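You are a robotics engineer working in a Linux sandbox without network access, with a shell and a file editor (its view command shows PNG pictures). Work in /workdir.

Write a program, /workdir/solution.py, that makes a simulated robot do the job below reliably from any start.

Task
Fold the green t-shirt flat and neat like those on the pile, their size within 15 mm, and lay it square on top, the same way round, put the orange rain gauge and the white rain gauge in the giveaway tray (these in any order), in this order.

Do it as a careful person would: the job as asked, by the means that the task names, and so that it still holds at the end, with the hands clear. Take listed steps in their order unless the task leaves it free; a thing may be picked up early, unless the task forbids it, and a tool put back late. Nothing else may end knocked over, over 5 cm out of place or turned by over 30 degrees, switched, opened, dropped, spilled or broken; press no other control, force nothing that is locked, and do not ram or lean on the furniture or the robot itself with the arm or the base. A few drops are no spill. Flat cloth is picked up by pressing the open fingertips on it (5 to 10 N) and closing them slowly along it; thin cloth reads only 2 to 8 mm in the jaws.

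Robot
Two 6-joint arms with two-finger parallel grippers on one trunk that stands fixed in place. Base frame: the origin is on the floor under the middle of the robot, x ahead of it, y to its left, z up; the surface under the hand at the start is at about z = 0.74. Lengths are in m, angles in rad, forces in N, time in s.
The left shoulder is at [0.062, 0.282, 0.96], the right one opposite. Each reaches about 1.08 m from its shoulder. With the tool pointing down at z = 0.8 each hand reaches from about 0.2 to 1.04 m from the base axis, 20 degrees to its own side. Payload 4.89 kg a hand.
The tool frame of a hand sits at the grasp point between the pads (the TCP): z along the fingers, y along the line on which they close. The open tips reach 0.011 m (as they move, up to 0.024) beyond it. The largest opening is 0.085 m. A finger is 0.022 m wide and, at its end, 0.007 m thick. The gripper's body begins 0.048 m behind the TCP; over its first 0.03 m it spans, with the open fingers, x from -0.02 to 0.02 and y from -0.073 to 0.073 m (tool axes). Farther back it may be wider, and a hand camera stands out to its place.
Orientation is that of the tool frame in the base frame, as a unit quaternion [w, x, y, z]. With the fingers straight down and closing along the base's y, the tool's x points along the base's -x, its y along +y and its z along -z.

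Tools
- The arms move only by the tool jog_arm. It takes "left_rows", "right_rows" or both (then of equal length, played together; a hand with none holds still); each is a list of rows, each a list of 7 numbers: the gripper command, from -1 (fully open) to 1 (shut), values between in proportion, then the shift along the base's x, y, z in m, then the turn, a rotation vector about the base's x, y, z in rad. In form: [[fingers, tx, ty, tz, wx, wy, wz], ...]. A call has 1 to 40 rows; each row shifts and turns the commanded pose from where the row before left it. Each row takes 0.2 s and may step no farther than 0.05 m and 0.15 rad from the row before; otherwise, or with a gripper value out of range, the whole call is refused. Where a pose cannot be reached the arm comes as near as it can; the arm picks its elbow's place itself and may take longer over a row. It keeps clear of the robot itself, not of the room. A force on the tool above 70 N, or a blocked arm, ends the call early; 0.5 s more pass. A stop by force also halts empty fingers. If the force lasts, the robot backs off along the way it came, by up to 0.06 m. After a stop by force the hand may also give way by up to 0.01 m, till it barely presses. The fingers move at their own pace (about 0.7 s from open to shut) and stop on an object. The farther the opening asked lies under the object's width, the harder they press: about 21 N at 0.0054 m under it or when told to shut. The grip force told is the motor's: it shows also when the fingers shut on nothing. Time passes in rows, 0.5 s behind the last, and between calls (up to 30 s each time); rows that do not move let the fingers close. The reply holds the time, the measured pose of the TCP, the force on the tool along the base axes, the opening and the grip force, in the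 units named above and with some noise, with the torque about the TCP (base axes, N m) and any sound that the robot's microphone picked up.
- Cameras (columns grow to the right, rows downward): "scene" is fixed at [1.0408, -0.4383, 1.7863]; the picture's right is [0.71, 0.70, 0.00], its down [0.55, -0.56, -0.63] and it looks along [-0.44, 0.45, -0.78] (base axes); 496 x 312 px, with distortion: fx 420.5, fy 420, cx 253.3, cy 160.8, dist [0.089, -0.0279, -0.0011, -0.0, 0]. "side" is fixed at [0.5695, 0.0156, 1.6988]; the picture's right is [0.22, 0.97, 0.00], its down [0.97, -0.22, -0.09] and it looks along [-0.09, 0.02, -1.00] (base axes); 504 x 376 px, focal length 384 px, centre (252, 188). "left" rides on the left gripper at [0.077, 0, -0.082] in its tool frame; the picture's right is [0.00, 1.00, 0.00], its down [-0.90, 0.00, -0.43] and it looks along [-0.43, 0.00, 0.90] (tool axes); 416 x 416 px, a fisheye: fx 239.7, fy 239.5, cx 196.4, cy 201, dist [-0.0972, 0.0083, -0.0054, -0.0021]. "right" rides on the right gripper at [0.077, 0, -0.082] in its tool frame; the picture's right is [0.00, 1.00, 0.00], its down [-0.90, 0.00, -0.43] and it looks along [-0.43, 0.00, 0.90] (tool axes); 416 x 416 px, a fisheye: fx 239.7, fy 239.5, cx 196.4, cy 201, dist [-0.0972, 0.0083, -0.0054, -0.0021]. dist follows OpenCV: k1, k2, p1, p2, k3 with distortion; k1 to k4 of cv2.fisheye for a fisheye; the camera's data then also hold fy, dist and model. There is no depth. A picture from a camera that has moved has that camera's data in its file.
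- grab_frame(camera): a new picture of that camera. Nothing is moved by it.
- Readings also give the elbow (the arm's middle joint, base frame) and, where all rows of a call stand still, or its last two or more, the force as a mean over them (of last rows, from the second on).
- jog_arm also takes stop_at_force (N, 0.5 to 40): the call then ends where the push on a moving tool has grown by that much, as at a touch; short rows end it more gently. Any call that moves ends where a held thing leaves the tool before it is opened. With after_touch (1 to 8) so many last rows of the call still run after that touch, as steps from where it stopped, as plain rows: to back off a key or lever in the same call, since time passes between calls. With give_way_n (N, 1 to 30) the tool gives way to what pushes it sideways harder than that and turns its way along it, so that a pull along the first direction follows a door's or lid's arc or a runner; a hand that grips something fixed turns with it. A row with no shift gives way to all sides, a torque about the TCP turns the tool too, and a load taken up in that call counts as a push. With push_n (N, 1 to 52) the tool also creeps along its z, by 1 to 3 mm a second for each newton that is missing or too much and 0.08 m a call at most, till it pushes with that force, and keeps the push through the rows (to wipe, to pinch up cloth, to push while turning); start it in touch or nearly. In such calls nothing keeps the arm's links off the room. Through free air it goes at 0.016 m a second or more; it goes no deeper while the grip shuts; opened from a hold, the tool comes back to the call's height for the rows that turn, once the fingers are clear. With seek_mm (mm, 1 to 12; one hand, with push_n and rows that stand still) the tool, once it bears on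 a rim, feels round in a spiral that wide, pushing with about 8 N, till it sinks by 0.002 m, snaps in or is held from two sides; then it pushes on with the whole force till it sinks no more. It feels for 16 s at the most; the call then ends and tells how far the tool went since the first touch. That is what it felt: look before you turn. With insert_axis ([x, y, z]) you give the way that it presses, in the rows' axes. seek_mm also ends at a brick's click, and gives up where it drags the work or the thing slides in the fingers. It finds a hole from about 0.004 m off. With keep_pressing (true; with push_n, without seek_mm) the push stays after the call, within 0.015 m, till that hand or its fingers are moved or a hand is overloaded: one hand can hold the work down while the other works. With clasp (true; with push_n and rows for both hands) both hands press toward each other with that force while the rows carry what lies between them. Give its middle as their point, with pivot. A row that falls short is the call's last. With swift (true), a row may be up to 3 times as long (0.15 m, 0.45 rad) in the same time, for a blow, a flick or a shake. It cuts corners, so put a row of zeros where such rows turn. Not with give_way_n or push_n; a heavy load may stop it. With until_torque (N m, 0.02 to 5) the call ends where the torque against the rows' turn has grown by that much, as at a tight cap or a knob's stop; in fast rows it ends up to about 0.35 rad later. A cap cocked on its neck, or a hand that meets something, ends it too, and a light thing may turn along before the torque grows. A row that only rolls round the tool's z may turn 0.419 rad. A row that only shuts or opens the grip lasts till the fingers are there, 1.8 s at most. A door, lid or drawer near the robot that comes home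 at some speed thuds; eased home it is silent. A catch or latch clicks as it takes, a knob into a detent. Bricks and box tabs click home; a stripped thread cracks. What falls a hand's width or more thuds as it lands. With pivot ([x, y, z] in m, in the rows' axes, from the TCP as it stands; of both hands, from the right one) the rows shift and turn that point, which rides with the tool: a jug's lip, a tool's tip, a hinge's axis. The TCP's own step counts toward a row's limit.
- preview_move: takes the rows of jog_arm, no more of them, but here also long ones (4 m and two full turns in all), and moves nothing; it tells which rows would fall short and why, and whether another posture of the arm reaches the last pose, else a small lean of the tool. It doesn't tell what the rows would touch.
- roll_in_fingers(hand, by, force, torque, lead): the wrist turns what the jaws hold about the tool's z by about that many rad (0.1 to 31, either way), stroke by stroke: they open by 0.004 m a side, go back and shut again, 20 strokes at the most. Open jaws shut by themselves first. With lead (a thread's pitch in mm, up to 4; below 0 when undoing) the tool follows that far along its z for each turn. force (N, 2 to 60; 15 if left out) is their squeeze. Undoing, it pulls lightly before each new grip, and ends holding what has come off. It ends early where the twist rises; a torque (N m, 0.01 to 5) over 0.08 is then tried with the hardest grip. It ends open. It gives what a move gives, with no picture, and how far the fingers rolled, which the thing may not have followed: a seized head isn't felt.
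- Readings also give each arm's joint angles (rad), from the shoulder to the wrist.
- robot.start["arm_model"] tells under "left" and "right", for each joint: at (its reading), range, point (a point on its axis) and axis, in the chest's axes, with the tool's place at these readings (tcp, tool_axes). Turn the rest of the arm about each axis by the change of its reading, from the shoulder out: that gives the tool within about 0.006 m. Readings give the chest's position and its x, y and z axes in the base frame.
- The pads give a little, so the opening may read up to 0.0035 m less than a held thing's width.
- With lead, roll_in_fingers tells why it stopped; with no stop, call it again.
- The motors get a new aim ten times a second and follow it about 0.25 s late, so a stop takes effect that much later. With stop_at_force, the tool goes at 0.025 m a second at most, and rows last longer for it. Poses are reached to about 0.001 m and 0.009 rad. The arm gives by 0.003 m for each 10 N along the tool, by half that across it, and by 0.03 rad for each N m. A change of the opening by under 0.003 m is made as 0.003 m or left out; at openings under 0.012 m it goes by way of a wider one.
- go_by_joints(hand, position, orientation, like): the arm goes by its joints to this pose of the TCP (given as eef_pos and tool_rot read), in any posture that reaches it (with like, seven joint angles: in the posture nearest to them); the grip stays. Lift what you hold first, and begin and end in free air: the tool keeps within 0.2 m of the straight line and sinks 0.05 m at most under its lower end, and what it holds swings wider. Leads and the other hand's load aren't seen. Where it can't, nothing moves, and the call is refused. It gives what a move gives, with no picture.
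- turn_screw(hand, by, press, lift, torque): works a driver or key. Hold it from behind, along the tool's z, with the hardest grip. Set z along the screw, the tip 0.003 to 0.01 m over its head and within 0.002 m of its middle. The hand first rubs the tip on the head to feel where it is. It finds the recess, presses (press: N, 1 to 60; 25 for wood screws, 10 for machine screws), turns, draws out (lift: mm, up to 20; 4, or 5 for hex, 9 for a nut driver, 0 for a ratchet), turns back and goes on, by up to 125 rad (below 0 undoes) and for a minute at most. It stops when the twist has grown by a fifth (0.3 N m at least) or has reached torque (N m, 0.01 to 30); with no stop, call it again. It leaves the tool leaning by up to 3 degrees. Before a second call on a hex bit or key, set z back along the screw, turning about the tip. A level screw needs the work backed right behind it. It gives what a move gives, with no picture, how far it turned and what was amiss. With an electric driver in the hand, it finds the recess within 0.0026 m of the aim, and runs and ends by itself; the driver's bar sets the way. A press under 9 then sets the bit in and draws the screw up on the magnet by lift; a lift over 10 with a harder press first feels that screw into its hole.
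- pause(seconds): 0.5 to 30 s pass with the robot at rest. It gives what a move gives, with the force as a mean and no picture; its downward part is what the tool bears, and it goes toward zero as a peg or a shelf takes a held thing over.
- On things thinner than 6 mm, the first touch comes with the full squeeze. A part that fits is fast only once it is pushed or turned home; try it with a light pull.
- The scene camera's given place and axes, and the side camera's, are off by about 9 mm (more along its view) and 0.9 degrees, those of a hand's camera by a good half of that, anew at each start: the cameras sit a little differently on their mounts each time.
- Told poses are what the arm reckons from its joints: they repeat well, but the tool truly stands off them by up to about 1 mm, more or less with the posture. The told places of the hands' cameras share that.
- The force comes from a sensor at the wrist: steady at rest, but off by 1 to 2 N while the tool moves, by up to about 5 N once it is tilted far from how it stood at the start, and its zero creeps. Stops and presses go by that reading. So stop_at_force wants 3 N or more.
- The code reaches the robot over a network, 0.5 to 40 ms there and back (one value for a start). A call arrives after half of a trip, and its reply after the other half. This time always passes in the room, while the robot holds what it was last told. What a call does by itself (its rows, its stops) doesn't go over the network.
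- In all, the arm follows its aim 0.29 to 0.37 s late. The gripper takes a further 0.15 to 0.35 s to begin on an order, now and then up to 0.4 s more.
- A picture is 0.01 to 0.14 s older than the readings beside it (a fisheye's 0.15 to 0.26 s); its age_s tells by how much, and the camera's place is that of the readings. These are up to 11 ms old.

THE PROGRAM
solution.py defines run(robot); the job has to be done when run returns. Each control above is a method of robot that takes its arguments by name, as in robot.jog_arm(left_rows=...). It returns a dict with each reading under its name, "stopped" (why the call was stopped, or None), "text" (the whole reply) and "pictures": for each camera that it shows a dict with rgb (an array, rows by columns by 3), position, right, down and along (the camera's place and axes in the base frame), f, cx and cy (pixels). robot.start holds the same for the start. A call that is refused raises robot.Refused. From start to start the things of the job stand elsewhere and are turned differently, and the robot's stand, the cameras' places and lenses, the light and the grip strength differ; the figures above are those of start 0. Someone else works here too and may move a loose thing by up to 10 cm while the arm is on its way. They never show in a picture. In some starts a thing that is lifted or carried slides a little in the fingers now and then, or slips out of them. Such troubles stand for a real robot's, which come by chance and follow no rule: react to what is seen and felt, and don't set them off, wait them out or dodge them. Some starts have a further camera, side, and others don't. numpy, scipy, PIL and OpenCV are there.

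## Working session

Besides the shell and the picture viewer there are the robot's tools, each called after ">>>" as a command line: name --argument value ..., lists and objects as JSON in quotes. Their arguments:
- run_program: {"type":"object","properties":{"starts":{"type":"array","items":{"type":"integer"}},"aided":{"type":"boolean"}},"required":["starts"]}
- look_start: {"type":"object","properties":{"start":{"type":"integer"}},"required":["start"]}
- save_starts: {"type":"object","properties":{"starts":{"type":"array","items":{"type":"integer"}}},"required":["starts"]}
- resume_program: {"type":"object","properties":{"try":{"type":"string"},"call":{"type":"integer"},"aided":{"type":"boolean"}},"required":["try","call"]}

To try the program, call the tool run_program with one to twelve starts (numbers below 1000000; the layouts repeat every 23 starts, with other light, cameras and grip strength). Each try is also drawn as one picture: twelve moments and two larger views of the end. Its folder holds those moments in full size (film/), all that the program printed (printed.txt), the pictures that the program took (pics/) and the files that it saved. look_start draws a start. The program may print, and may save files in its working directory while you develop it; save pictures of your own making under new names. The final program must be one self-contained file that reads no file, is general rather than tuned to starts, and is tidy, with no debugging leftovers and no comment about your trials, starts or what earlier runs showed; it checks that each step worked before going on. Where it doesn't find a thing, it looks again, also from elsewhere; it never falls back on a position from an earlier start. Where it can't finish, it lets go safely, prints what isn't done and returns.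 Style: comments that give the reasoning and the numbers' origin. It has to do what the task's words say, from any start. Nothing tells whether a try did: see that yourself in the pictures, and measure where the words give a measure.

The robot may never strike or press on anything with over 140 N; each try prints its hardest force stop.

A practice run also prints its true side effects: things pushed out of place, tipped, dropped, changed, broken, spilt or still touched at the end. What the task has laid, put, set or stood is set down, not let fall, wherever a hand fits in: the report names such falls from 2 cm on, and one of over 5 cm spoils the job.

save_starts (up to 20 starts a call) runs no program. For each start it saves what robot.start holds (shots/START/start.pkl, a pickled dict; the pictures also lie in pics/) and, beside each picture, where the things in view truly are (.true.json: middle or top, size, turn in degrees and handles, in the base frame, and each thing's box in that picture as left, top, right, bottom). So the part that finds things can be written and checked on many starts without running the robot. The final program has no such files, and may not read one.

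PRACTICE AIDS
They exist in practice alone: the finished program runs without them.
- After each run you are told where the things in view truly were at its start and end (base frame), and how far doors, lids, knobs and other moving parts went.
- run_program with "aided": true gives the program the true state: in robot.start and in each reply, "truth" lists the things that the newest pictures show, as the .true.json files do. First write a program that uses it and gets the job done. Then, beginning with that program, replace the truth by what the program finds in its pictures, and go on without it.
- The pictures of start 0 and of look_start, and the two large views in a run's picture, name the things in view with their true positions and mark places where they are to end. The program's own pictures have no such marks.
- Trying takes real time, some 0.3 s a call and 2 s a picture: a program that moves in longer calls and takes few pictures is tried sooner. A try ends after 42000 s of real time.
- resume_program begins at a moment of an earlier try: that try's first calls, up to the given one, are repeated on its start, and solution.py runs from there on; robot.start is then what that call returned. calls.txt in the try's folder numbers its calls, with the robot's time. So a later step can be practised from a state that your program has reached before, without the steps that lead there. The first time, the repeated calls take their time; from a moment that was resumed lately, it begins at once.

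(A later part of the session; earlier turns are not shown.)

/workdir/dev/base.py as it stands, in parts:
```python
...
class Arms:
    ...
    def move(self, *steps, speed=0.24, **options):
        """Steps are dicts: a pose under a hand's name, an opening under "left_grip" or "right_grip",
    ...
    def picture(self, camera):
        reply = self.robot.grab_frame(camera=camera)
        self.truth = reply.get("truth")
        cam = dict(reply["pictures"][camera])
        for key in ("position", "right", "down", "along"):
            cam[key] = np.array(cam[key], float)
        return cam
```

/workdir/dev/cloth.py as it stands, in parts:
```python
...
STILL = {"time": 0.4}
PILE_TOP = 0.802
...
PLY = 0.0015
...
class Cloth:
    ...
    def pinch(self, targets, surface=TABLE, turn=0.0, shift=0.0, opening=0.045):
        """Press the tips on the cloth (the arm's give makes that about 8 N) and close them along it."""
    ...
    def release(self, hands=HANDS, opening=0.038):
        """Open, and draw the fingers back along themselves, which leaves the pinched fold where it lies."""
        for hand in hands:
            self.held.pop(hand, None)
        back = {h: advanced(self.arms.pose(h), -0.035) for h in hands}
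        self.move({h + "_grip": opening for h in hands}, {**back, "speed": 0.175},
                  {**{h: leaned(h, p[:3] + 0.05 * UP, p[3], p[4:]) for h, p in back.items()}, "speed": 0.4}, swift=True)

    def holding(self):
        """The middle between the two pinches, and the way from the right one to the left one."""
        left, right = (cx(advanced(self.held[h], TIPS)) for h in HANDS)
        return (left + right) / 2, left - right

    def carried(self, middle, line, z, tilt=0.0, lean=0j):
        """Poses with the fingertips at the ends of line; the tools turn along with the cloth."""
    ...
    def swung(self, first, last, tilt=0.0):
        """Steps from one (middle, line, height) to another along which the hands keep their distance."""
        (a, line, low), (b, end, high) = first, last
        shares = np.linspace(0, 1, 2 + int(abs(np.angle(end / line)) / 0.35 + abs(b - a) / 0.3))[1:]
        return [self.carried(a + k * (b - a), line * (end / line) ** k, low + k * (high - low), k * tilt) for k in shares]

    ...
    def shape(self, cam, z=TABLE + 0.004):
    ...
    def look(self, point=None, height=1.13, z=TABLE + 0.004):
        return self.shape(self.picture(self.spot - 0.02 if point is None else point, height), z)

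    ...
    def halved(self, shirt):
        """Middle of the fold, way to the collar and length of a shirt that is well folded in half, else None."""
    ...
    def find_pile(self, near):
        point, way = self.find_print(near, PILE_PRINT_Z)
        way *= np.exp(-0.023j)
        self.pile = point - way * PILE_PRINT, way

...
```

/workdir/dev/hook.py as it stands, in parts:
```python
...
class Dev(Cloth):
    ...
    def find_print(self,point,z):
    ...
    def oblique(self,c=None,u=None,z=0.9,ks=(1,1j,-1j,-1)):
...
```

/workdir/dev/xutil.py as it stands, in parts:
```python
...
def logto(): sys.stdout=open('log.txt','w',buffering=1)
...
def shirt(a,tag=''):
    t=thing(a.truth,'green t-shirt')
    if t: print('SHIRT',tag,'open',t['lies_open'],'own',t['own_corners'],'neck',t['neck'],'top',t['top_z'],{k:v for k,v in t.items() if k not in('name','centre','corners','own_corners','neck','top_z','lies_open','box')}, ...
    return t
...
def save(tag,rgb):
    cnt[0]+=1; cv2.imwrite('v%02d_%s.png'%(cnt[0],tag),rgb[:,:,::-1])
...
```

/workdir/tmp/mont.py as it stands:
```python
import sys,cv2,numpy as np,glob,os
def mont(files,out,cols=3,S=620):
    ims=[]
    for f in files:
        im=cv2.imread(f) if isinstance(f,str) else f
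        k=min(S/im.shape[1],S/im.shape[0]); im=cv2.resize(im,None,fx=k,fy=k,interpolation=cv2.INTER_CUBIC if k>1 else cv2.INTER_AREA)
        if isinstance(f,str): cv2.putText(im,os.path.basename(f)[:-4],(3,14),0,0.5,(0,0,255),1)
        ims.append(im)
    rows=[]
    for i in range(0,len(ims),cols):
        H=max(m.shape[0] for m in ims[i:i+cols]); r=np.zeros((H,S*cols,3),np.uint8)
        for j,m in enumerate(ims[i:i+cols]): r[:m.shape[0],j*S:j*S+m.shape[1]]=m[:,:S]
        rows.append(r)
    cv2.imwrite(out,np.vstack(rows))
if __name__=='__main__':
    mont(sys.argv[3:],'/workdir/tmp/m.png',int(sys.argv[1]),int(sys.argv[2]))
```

View /workdir/tmp/m.png

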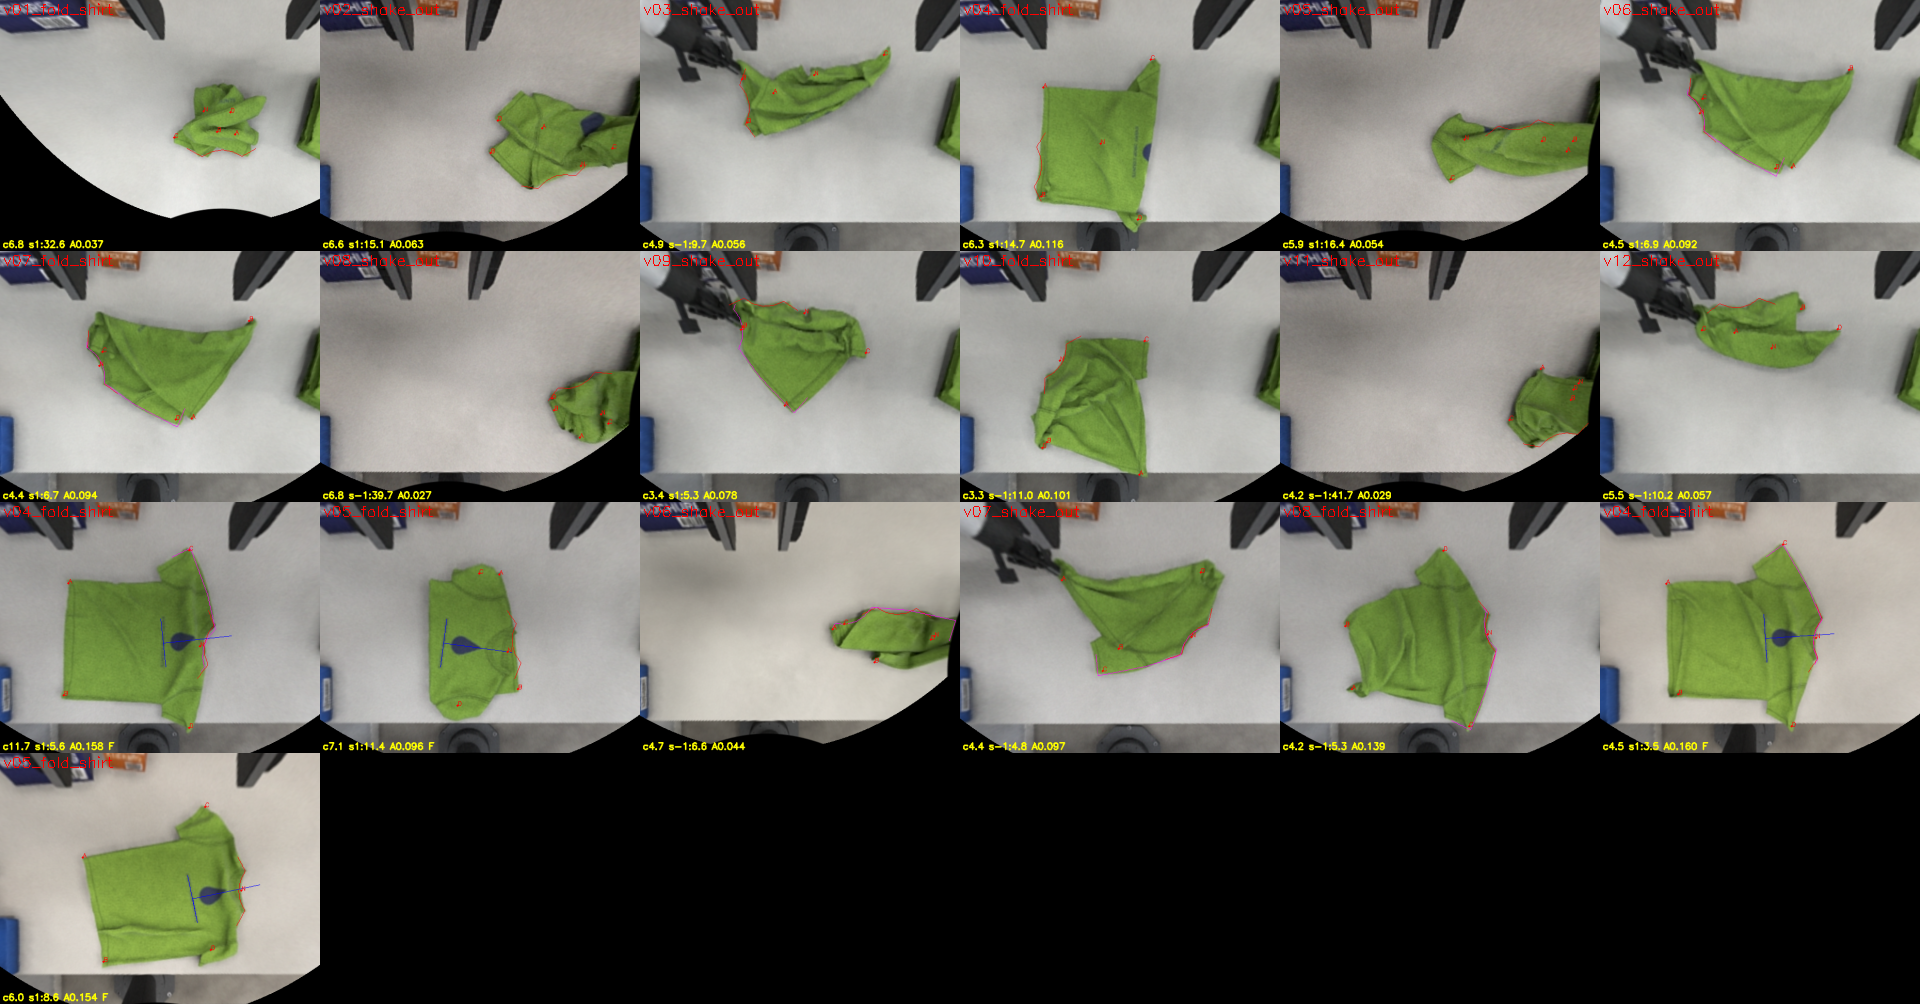

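```bash
cd /workdir
grep -E "^CAL" runs/017_start{9,17,0}/log.txt; awk '$2>134 && $2<143' runs/017_start9/calls.txt; grep -n "^PILE" -B3 runs/017_start9/log.txt | cut -c1-120; cp solution.py dev/sol017.py
cat > dev/res.py <<'E'
"""Helpers for resumed experiments."""
from hook import *
import re
def resume(robot,run,pile):
    logto(); a=Arms(robot); S=int(run.split('start')[-1]); near,left=EDGE[S%23]
    l=[x for x in open(f'/workdir/runs/{run}/log.txt') if x.startswith('CAL')][0]
    e=np.array(l[l.index('[')+1:l.index(']')].split(),float); home=complex(l[l.index('('):l.index(')')+1]),np.exp(1j*np.radians(float(l.split()[-1])))
    J=Dev(a,near,left,e,home); J.pile=(pile,1) if pile else home
    if pile: J.find_pile(pile)
    return J
def spy3(J,tag):
    V=[J.arms.picture(c)['rgb'] for c in('scene','left','right')]
    save(tag,np.vstack([cv2.resize(V[0],(416,262)),V[1][::-1,::-1][60:360],V[2][::-1,::-1][60:360]])); shirt(J.arms,tag)
E
cat > solution.py <<'E'
import sys; sys.path.insert(0,'/workdir/dev')
from res import *
def run(robot):
    J=resume(robot,'017_start9',0.559-0.398j); J.C=C=dict(fold=0.24,line=0.104,turn=-0.16,rise=0.15,end=0.088,lean2=0.55)
    try:
        fold,way,length=J.halved(J.look()); self=J
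        out,ends=1j*way,{"left":0.016,"right":length-0.043}; pile,pile_way=J.pile
        J.pinch({h:(fold+way*ends[h]+out*C["line"],out) for h in HANDS},TABLE+2*PLY,np.angle(pile_way/way),pile-fold,opening=0.04)
        start,span=J.holding(); line,left=span*pile_way/way,1j*pile_way
        middle=pile+pile_way*((ends["left"]+ends["right"]-length)/2)
        def over(across,height,lean=0.0,tilt=0.0): return J.carried(middle+across*left,line,PILE_TOP+height,tilt,lean=-lean*left)
        lifted=start-0.2*out,span,PILE_TOP+0.39; turn=C['turn']
        J.move(J.carried(start-0.03*out,span,TABLE+0.08),J.carried(start-0.14*out,span,TABLE+0.23),speed=0.3,swift=True); spy3(J,'half')
        J.move(J.carried(*lifted),STILL,speed=0.3,swift=True); spy3(J,'lifted')
        J.move(*J.swung(lifted,(middle+(turn+0.235)*left,line,lifted[2])),STILL,speed=0.3,swift=True); spy3(J,'swung')
        for sw in (0.6,-0.6):
            p=over(0.075,0.39); p['left'][3]+=sw; J.move(p,STILL,swift=True); spy3(J,'swivel%.1f'%sw)
        for t in (0.03,0.06):
            J.move(over(0.075,0.39,0,t),STILL,swift=True); spy3(J,'tilt%.2f'%t)
        J.move(over(turn+0.235,0.36,0,0.04),over(turn+0.16,0.33,0,0.04),over(turn+0.08,0.25,0,0.02),speed=0.2); spy3(J,'touch')
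        J.move(over(turn,0.17),speed=0.2); spy3(J,'turn')
        J.move(over(-0.1,C["rise"]),over(C["end"]-0.05,0.05,C["lean2"]),{**over(C["end"],0.022,C["lean2"]),"speed":0.09},speed=0.2)
        J.release(opening=0.03); J.find_print(J.pile[0],0.815); J.oblique()
    except Exception: print('FAIL',traceback.format_exc())
E
```

```text
runs/017_start9/log.txt:CAL [ 0.005 -0.005 -0.007 -0.005 -0.007  0.005] 0.13278710100959953 (0.5733916632240841-0.6497936819245964j) 16.16895556391475
runs/017_start17/log.txt:CAL [ 0.    -0.006  0.009 -0.004 -0.004 -0.005] 0.29834034875987786 (0.5716391162803915-0.7719899648067337j) -10.845780512628819
runs/017_start0/log.txt:CAL [ 0.006 -0.003 -0.003 -0.004  0.013 -0.004] 0.20318259511908826 (0.6529925393836952-0.526278639874112j) 22.64369834515726
71 135.0 s jog_arm
72 135.9 s jog_arm
73 137.3 s jog_arm
74 137.3 s grab_frame
75 141.3 s jog_arm
63-  jog t=135.9 (0.9, real 1) r [ 0.534 -0.38   0.906 -0.429 -0.005 -0.011] F[-0.7  0.2 -0.4] w0.0852 
64-  jog t=137.3 (1.4, real 1) l [ 0.55   0.45   1.02   0.    -0.002  0.004] F[-0.4  0.3  0.2] w0.0304 r [ 0.62  -0.389 
65-TRUTH ([0.559, -0.398, 0.792], -98.0) {'name': 'green t-shirt', 'centre': [0.589, 0.02, 0.748], 'corners': [[0.765, -
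66:PILE (0.56-0.3897936819245962j) -0.15170623835381924 (0.559369802599676-0.3982004975519472j) -0.13944500989464909
```

>>> resume_program --try "017_start9" --call 74 --aided true

```text
start 9: the program ran to its end; ended at 175 s after 50 calls; force stops 0; side effects: show pile was pushed out of place; picture: runs/018_start9/film.png
truly, at the start (base frame, m): green t-shirt middle [0.645, -0.23, 0.766], its own corners (two of the hem, then the upper outer ends) [[0.587, -0.245, 0.746], [0.619, -0.202, 0.742], [0.65, -0.264, 0.741], [0.663, -0.085, 0.747]], the middle of its top edge [0.689, -0.197, 0.742], 20% lying open; orange rain gauge middle [0.72, 0.089, 0.788], turned 66.0 degrees; giveaway tray top [0.486, 0.093, 0.744], turned -119.0 degrees; white rain gauge middle [0.527, 0.25, 0.788], turned 171.0 degrees; giveaway tray middle [0.486, 0.093, 0.76], turned -119.0 degrees
truly, at the end (base frame, m): green t-shirt middle [0.559, -0.402, 0.816], its own corners (two of the hem, then the upper outer ends) [[0.662, -0.377, 0.812], [0.654, -0.454, 0.81], [0.621, -0.386, 0.803], [0.583, -0.436, 0.818]], the middle of its top edge [0.681, -0.422, 0.803], 29% lying open; orange rain gauge middle [0.58, 0.51, 0.788], turned 66.0 degrees; giveaway tray top [0.441, 0.479, 0.744], turned -180.0 degrees; white rain gauge middle [0.655, 0.509, 0.788], turned 172.0 degrees; giveaway tray middle [0.441, 0.479, 0.76], turned -180.0 degrees; folded green t-shirt middle [0.559, -0.398, 0.792], turned -98.0 degrees; folded green t-shirt middle [0.562, -0.403, 0.771], turned -96.0 degrees; folded green t-shirt middle [0.555, -0.411, 0.75], turned -99.0 degrees
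```

```bash
cd /workdir; grep -E "^(CHECK|RESULT|FAIL|SHIRT)" runs/018_start9/log.txt | cut -c1-230; ls runs/018_start9/*.png; python tmp/mont.py 5 380 $(ls runs/018_start9/v*.png | grep -E "half|lifted|swung|swivel|tilt|touch|turn|laid")
```

```text
SHIRT run open 0.5 own [[0.761, -0.087, 0.742], [0.438, -0.076, 0.742], [0.42, -0.012, 0.743], [0.772, 0.01, 0.744]] neck [0.582, -0.112, 0.744] top 0.773 {}
CHECK half 0.04561716508342741 0.05955976577649102 0.0012720999179286182 [0.233 0.249 0.251 0.235] [np.float64(0.1799539965873763), np.float64(0.17759997074777265)]
SHIRT half open 0.23 own [[0.555, -0.087, 0.91], [0.464, -0.081, 0.742], [0.435, -0.016, 0.741], [0.592, -0.011, 0.838]] neck [0.514, -0.102, 0.878] top 0.982 {}
SHIRT lifted open 0.09 own [[0.505, -0.087, 1.136], [0.521, -0.08, 0.921], [0.49, -0.001, 0.829], [0.523, -0.009, 1.061]] neck [0.469, -0.098, 1.099] top 1.208 {}
SHIRT swung open 0.09 own [[0.668, -0.331, 1.134], [0.661, -0.314, 0.92], [0.575, -0.342, 0.829], [0.593, -0.293, 1.062]] neck [0.674, -0.366, 1.098] top 1.207 {}
SHIRT swivel0.6 open 0.1 own [[0.668, -0.331, 1.134], [0.657, -0.322, 0.919], [0.574, -0.356, 0.83], [0.594, -0.297, 1.06]] neck [0.675, -0.368, 1.098] top 1.207 {}
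SHIRT swivel-0.6 open 0.1 own [[0.668, -0.332, 1.133], [0.661, -0.326, 0.919], [0.57, -0.36, 0.831], [0.591, -0.303, 1.061]] neck [0.674, -0.369, 1.098] top 1.207 {}
SHIRT tilt0.03 open 0.1 own [[0.674, -0.332, 1.152], [0.691, -0.337, 0.938], [0.623, -0.358, 0.836], [0.611, -0.304, 1.07]] neck [0.686, -0.37, 1.116] top 1.222 {}
SHIRT tilt0.06 open 0.1 own [[0.678, -0.332, 1.171], [0.708, -0.344, 0.957], [0.66, -0.351, 0.848], [0.627, -0.303, 1.083]] neck [0.696, -0.369, 1.134] top 1.237 {}
SHIRT touch open 0.13 own [[0.652, -0.486, 1.008], [0.659, -0.463, 0.811], [0.62, -0.384, 0.803], [0.588, -0.451, 0.928]] neck [0.666, -0.524, 0.973] top 1.079 {}
SHIRT turn open 0.21 own [[0.636, -0.564, 0.913], [0.657, -0.469, 0.816], [0.62, -0.384, 0.804], [0.559, -0.527, 0.841]] neck [0.649, -0.601, 0.88] top 0.99 {}
RESULT corners [ 0.104+0.099j -0.119+0.098j -0.105-0.079j  0.112-0.113j] sides [0.212 0.223 0.177 0.22 ] own [0.099+0.035j 0.102-0.043j 0.06 +0.02j  0.029-0.035j 0.124-0.007j] top 0.84
runs/018_start9/film.png
runs/018_start9/v01_pile.png
runs/018_start9/v02_run.png
runs/018_start9/v03_half.png
runs/018_start9/v04_lifted.png
runs/018_start9/v05_swung.png
runs/018_start9/v06_swivel0.6.png
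runs/018_start9/v07_swivel-0.6.png
runs/018_start9/v08_tilt0.03.png
runs/018_start9/v09_tilt0.06.png
runs/018_start9/v10_touch.png
runs/018_start9/v11_turn.png
runs/018_start9/v12_laid.png
runs/018_start9/v13_oblique.png
```

View /workdir/tmp/m.png

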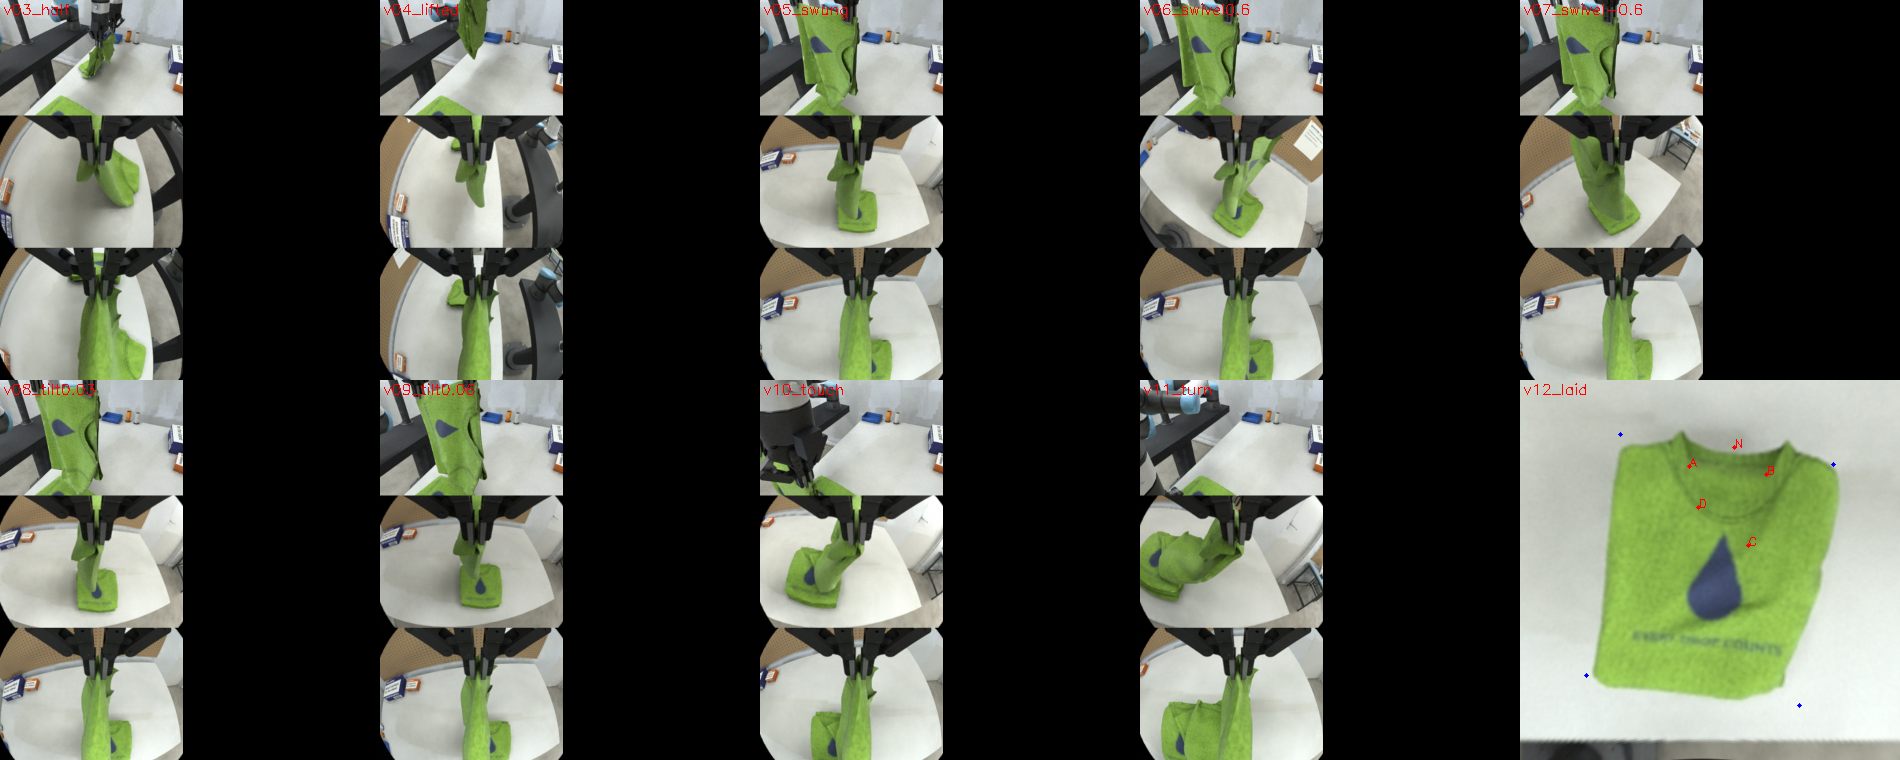

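```bash
cd /workdir && python - <<'E'
import cv2,numpy as np
F=['v05_swung','v08_tilt0.03','v09_tilt0.06','v10_touch','v11_turn']
V=[]
for f in F:
    a=cv2.imread(f'runs/018_start9/{f}.png')
    V.append(np.vstack([cv2.resize(a[:262,30:250],(360,429)),cv2.resize(a[262+60:562,60:300],(360,360))]))
cv2.imwrite('tmp/m.png',np.hstack(V))
E
```

```text
(no output)
```

View /workdir/tmp/m.png

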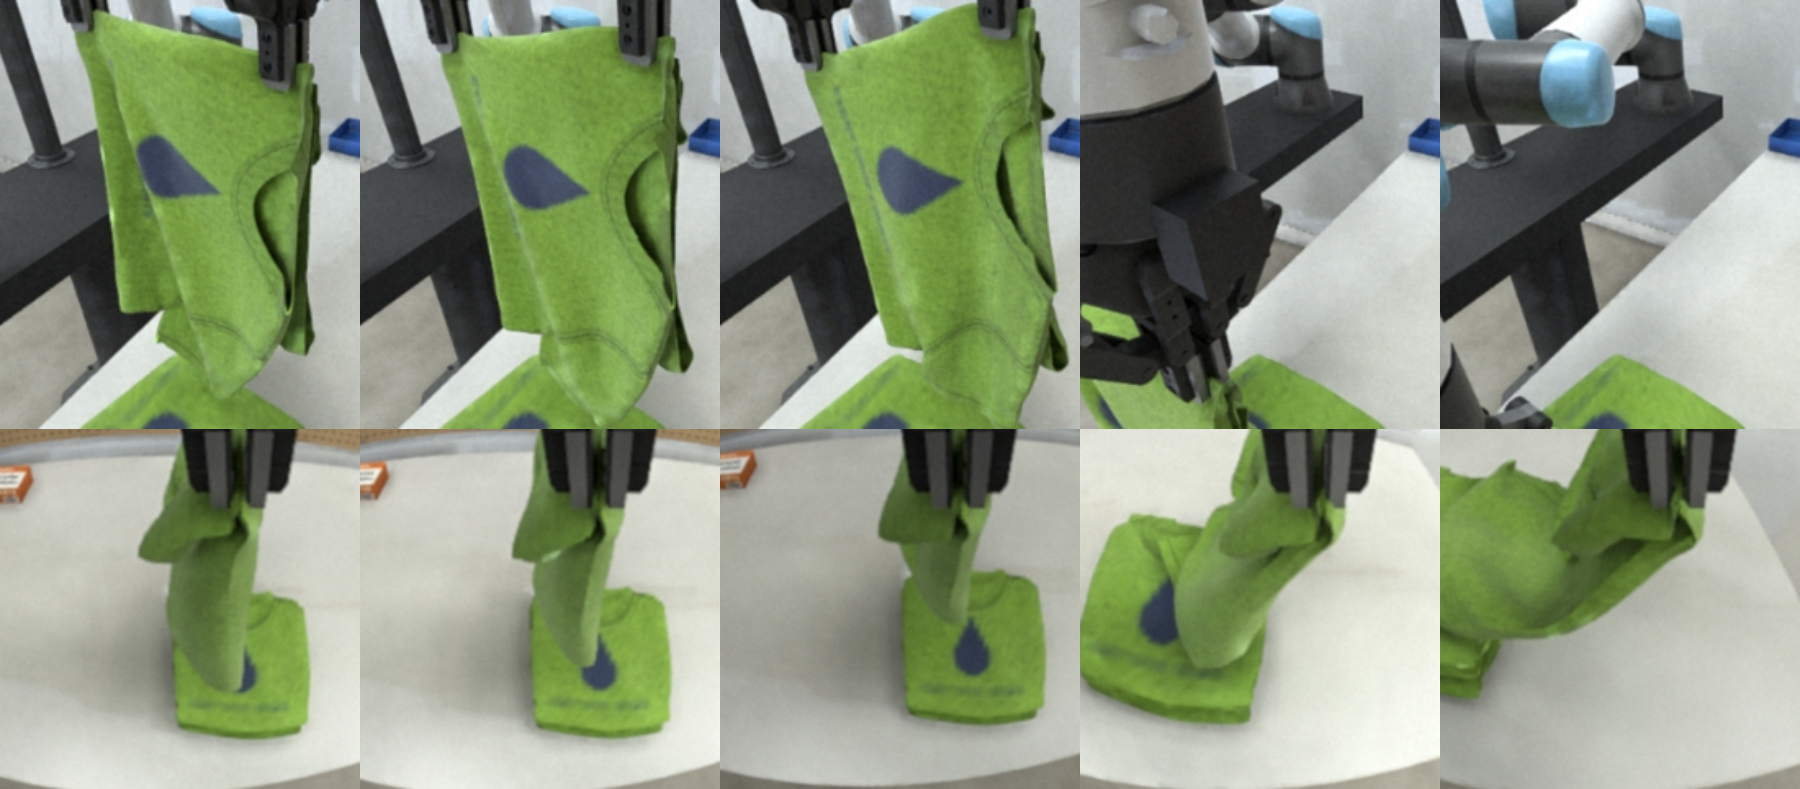

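```bash
cd /workdir
cat > solution.py <<'E'
import sys; sys.path.insert(0,'/workdir/dev')
from res import *
import glob
N=len(glob.glob('/workdir/runs/0*_start9'))
def run(robot):
    J=resume(robot,'017_start9',0.559-0.398j); J.C=C=dict(fold=0.24,line=0.104,turn=-0.16,rise=0.15,end=0.094,lean2=0.55)
    V=int(os.getcwd().split('/')[-1][:3])%2; print('VARIANT',V)
    try:
        fold,way,length=J.halved(J.look()); self=J
        out,ends=1j*way,{"left":0.014,"right":length-0.043}; pile,pile_way=J.pile
        J.pinch({h:(fold+way*ends[h]+out*C["line"],out) for h in HANDS},TABLE+2*PLY,np.angle(pile_way/way),pile-fold,opening=0.04)
        start,span=J.holding(); span*=1+0.008/abs(span); line,left=span*pile_way/way,1j*pile_way
        middle=pile+pile_way*((ends["left"]+ends["right"]-length)/2)
        def over(across,height,lean=0.0,th=0.0,comp=1): return J.carried(middle+across*left-comp*th*height*pile_way,line*np.cos(th)*np.exp(1j*th*comp),PILE_TOP+height,abs(line)*np.sin(th),lean=-lean*left)
        lifted=start-0.2*out,span,PILE_TOP+0.39; turn=C['turn']
        J.move(J.carried(start-0.03*out,span,TABLE+0.08),J.carried(*lifted,0.03),speed=0.3,swift=True)
        if V:
            J.move(*J.swung(lifted,(middle+(turn+0.235)*left-0.07*pile_way,line,lifted[2]),0.04),over(turn+0.235,0.38,0,0.2),STILL,speed=0.3,swift=True); spy3(J,'swung')
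            J.move(over(turn+0.235,0.36,0,0.2),over(turn+0.16,0.33,0,0.2),over(turn+0.05,0.22,0,0.2),over(turn-0.01,0.17),speed=0.2); spy3(J,'turn')
        else:
            J.move(*J.swung(lifted,(middle+0.2*left-0.05*pile_way,line,lifted[2]),0.04),over(0.2,0.32,0,0.2),STILL,speed=0.3,swift=True); spy3(J,'swung')
            J.move(over(0.08,0.26,0,0.2),over(0.0,0.2,0,0.1),over(-0.06,0.17),over(-0.19,0.17),speed=0.2); spy3(J,'turn')
        J.move(over(-0.1,C["rise"]),over(C["end"]-0.05,0.05,C["lean2"]),{**over(C["end"],0.022,C["lean2"]),"speed":0.09},speed=0.2)
        J.release(opening=0.03); J.find_print(J.pile[0],0.815); J.oblique()
    except Exception: print('FAIL',traceback.format_exc())
E
```

```text
(no output)
```

>>> resume_program --try "017_start9" --call 74 --aided true

```text
start 9: the program ran to its end; ended at 167 s after 23 calls; force stops 0; side effects: show pile was pushed out of place; picture: runs/019_start9/film.png
truly, at the start (base frame, m): green t-shirt middle [0.645, -0.23, 0.766], its own corners (two of the hem, then the upper outer ends) [[0.587, -0.245, 0.746], [0.619, -0.202, 0.742], [0.65, -0.264, 0.741], [0.663, -0.085, 0.747]], the middle of its top edge [0.689, -0.197, 0.742], 20% lying open; orange rain gauge middle [0.72, 0.089, 0.788], turned 66.0 degrees; giveaway tray top [0.486, 0.093, 0.744], turned -119.0 degrees; white rain gauge middle [0.527, 0.25, 0.788], turned 171.0 degrees; giveaway tray middle [0.486, 0.093, 0.76], turned -119.0 degrees
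truly, at the end (base frame, m): green t-shirt middle [0.546, -0.395, 0.814], its own corners (two of the hem, then the upper outer ends) [[0.661, -0.372, 0.812], [0.622, -0.433, 0.804], [0.56, -0.358, 0.803], [0.583, -0.429, 0.818]], the middle of its top edge [0.679, -0.418, 0.806], 30% lying open; orange rain gauge middle [0.58, 0.51, 0.788], turned 66.0 degrees; giveaway tray top [0.441, 0.479, 0.744], turned -180.0 degrees; white rain gauge middle [0.655, 0.509, 0.788], turned 172.0 degrees; giveaway tray middle [0.441, 0.479, 0.76], turned -180.0 degrees; folded green t-shirt middle [0.559, -0.398, 0.792], turned -98.0 degrees; folded green t-shirt middle [0.562, -0.403, 0.771], turned -96.0 degrees; folded green t-shirt middle [0.555, -0.411, 0.75], turned -99.0 degrees
```

>>> resume_program --try "017_start9" --call 74 --aided true

```text
start 9: the program ran to its end; ended at 167 s after 23 calls; force stops 0; side effects: show pile was pushed out of place; picture: runs/020_start9/film.png
truly, at the start (base frame, m): green t-shirt middle [0.645, -0.23, 0.766], its own corners (two of the hem, then the upper outer ends) [[0.587, -0.245, 0.746], [0.619, -0.202, 0.742], [0.65, -0.264, 0.741], [0.663, -0.085, 0.747]], the middle of its top edge [0.689, -0.197, 0.742], 20% lying open; orange rain gauge middle [0.72, 0.089, 0.788], turned 66.0 degrees; giveaway tray top [0.486, 0.093, 0.744], turned -119.0 degrees; white rain gauge middle [0.527, 0.25, 0.788], turned 171.0 degrees; giveaway tray middle [0.486, 0.093, 0.76], turned -119.0 degrees
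truly, at the end (base frame, m): green t-shirt middle [0.552, -0.393, 0.813], its own corners (two of the hem, then the upper outer ends) [[0.661, -0.373, 0.805], [0.642, -0.431, 0.804], [0.584, -0.355, 0.803], [0.578, -0.434, 0.815]], the middle of its top edge [0.687, -0.412, 0.805], 30% lying open; orange rain gauge middle [0.58, 0.51, 0.788], turned 66.0 degrees; giveaway tray top [0.441, 0.479, 0.744], turned -180.0 degrees; white rain gauge middle [0.655, 0.509, 0.788], turned 172.0 degrees; giveaway tray middle [0.441, 0.479, 0.76], turned -180.0 degrees; folded green t-shirt middle [0.559, -0.398, 0.792], turned -98.0 degrees; folded green t-shirt middle [0.562, -0.403, 0.771], turned -96.0 degrees; folded green t-shirt middle [0.555, -0.411, 0.75], turned -99.0 degrees
```

```bash
cd /workdir; cat > tmp/z.py <<'E'
import cv2,numpy as np,glob,sys
R=[]
for r in sys.argv[1:]:
    V=[]
    for f in sorted(glob.glob(f'/workdir/runs/{r}/v*.png')):
        a=cv2.imread(f)
        if 'swung' in f or 'turn' in f: V.append(cv2.resize(a[262+60:562,60:300],(400,400)))
        if 'laid' in f: V.append(cv2.resize(a,(400,400)))
        if 'oblique' in f: V.append(cv2.resize(a[:400],(330,400)))
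    R.append(np.hstack(V))
w=max(r.shape[1] for r in R)
cv2.imwrite('/workdir/tmp/m.png',np.vstack([np.pad(r,((0,0),(0,w-r.shape[1]),(0,0))) for r in R]))
E
grep -hE "^(VARIANT|RESULT|FAIL|cloth)" runs/019_start9/log.txt runs/020_start9/log.txt | cut -c1-230; python tmp/z.py 019_start9 020_start9
```

```text
VARIANT 1
RESULT corners [ 0.104+0.104j -0.121+0.107j -0.134-0.088j  0.098-0.094j] sides [0.198 0.225 0.196 0.233] own [ 0.098+0.039j  0.067-0.026j -0.004+0.04j   0.028-0.028j  0.122-0.004j] top 0.841
VARIANT 0
RESULT corners [ 0.103+0.109j -0.121+0.106j -0.115-0.097j  0.107-0.099j] sides [0.207 0.225 0.203 0.222] own [0.098+0.038j 0.087-0.022j 0.019+0.046j 0.024-0.033j 0.129+0.003j] top 0.834
```

View /workdir/tmp/m.png

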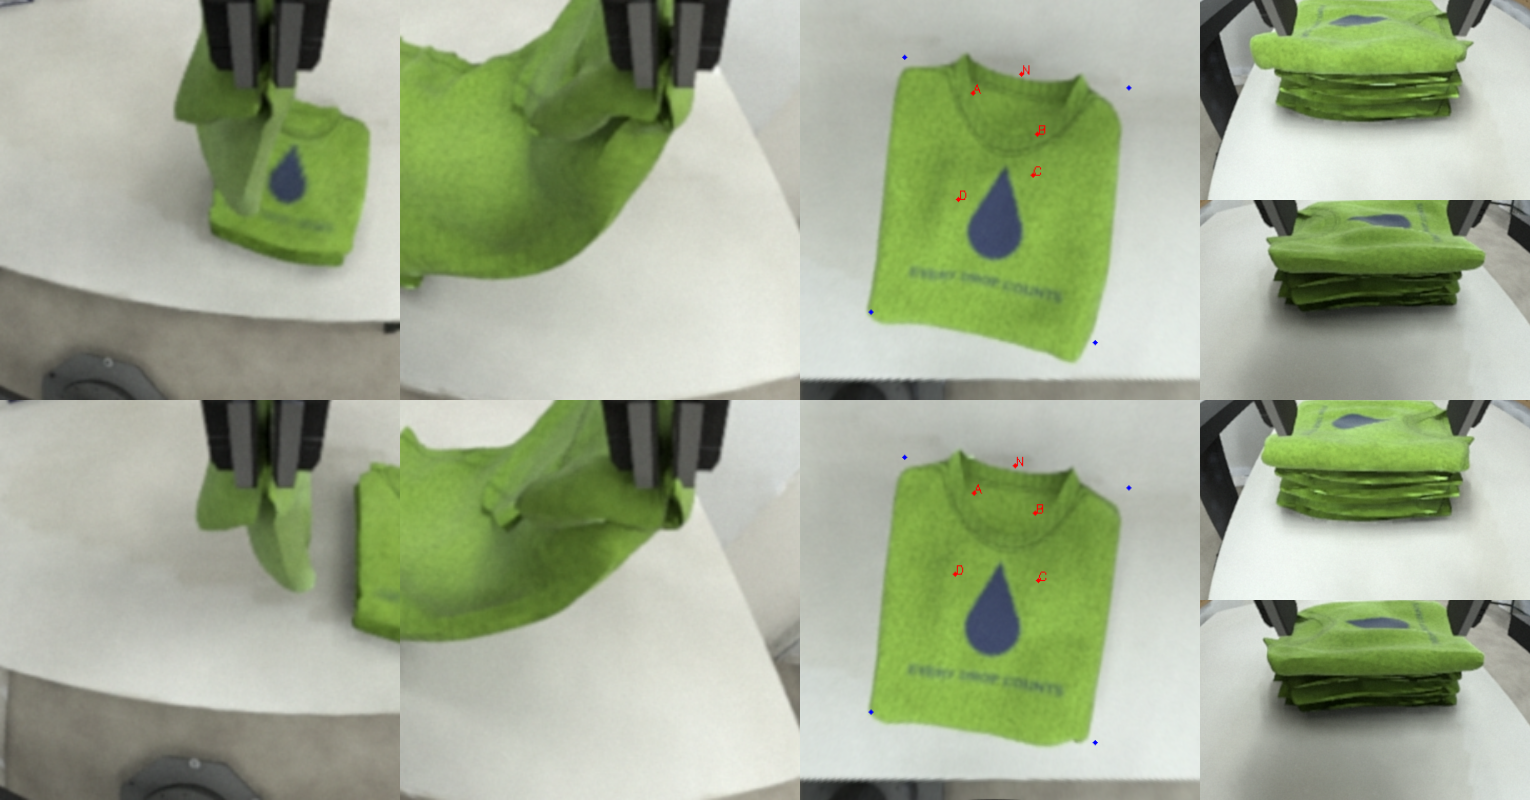

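```bash
cd /workdir && ls && wc -l dev/*.py solution.py
```

```text
dev
pics
runs
shots
solution.py
start0
tmp
   243 dev/base.py
   355 dev/cloth.py
   374 dev/cloth_planA.py
    16 dev/dbg.py
    85 dev/exp3.py
   134 dev/exp4.py
   105 dev/exp5.py
    27 dev/fake.py
    35 dev/hook.py
    75 dev/plan.py
    13 dev/res.py
    42 dev/rig.py
   198 dev/see.py
    12 dev/sol017.py
    46 dev/xutil.py
    25 solution.py
  1785 total
```

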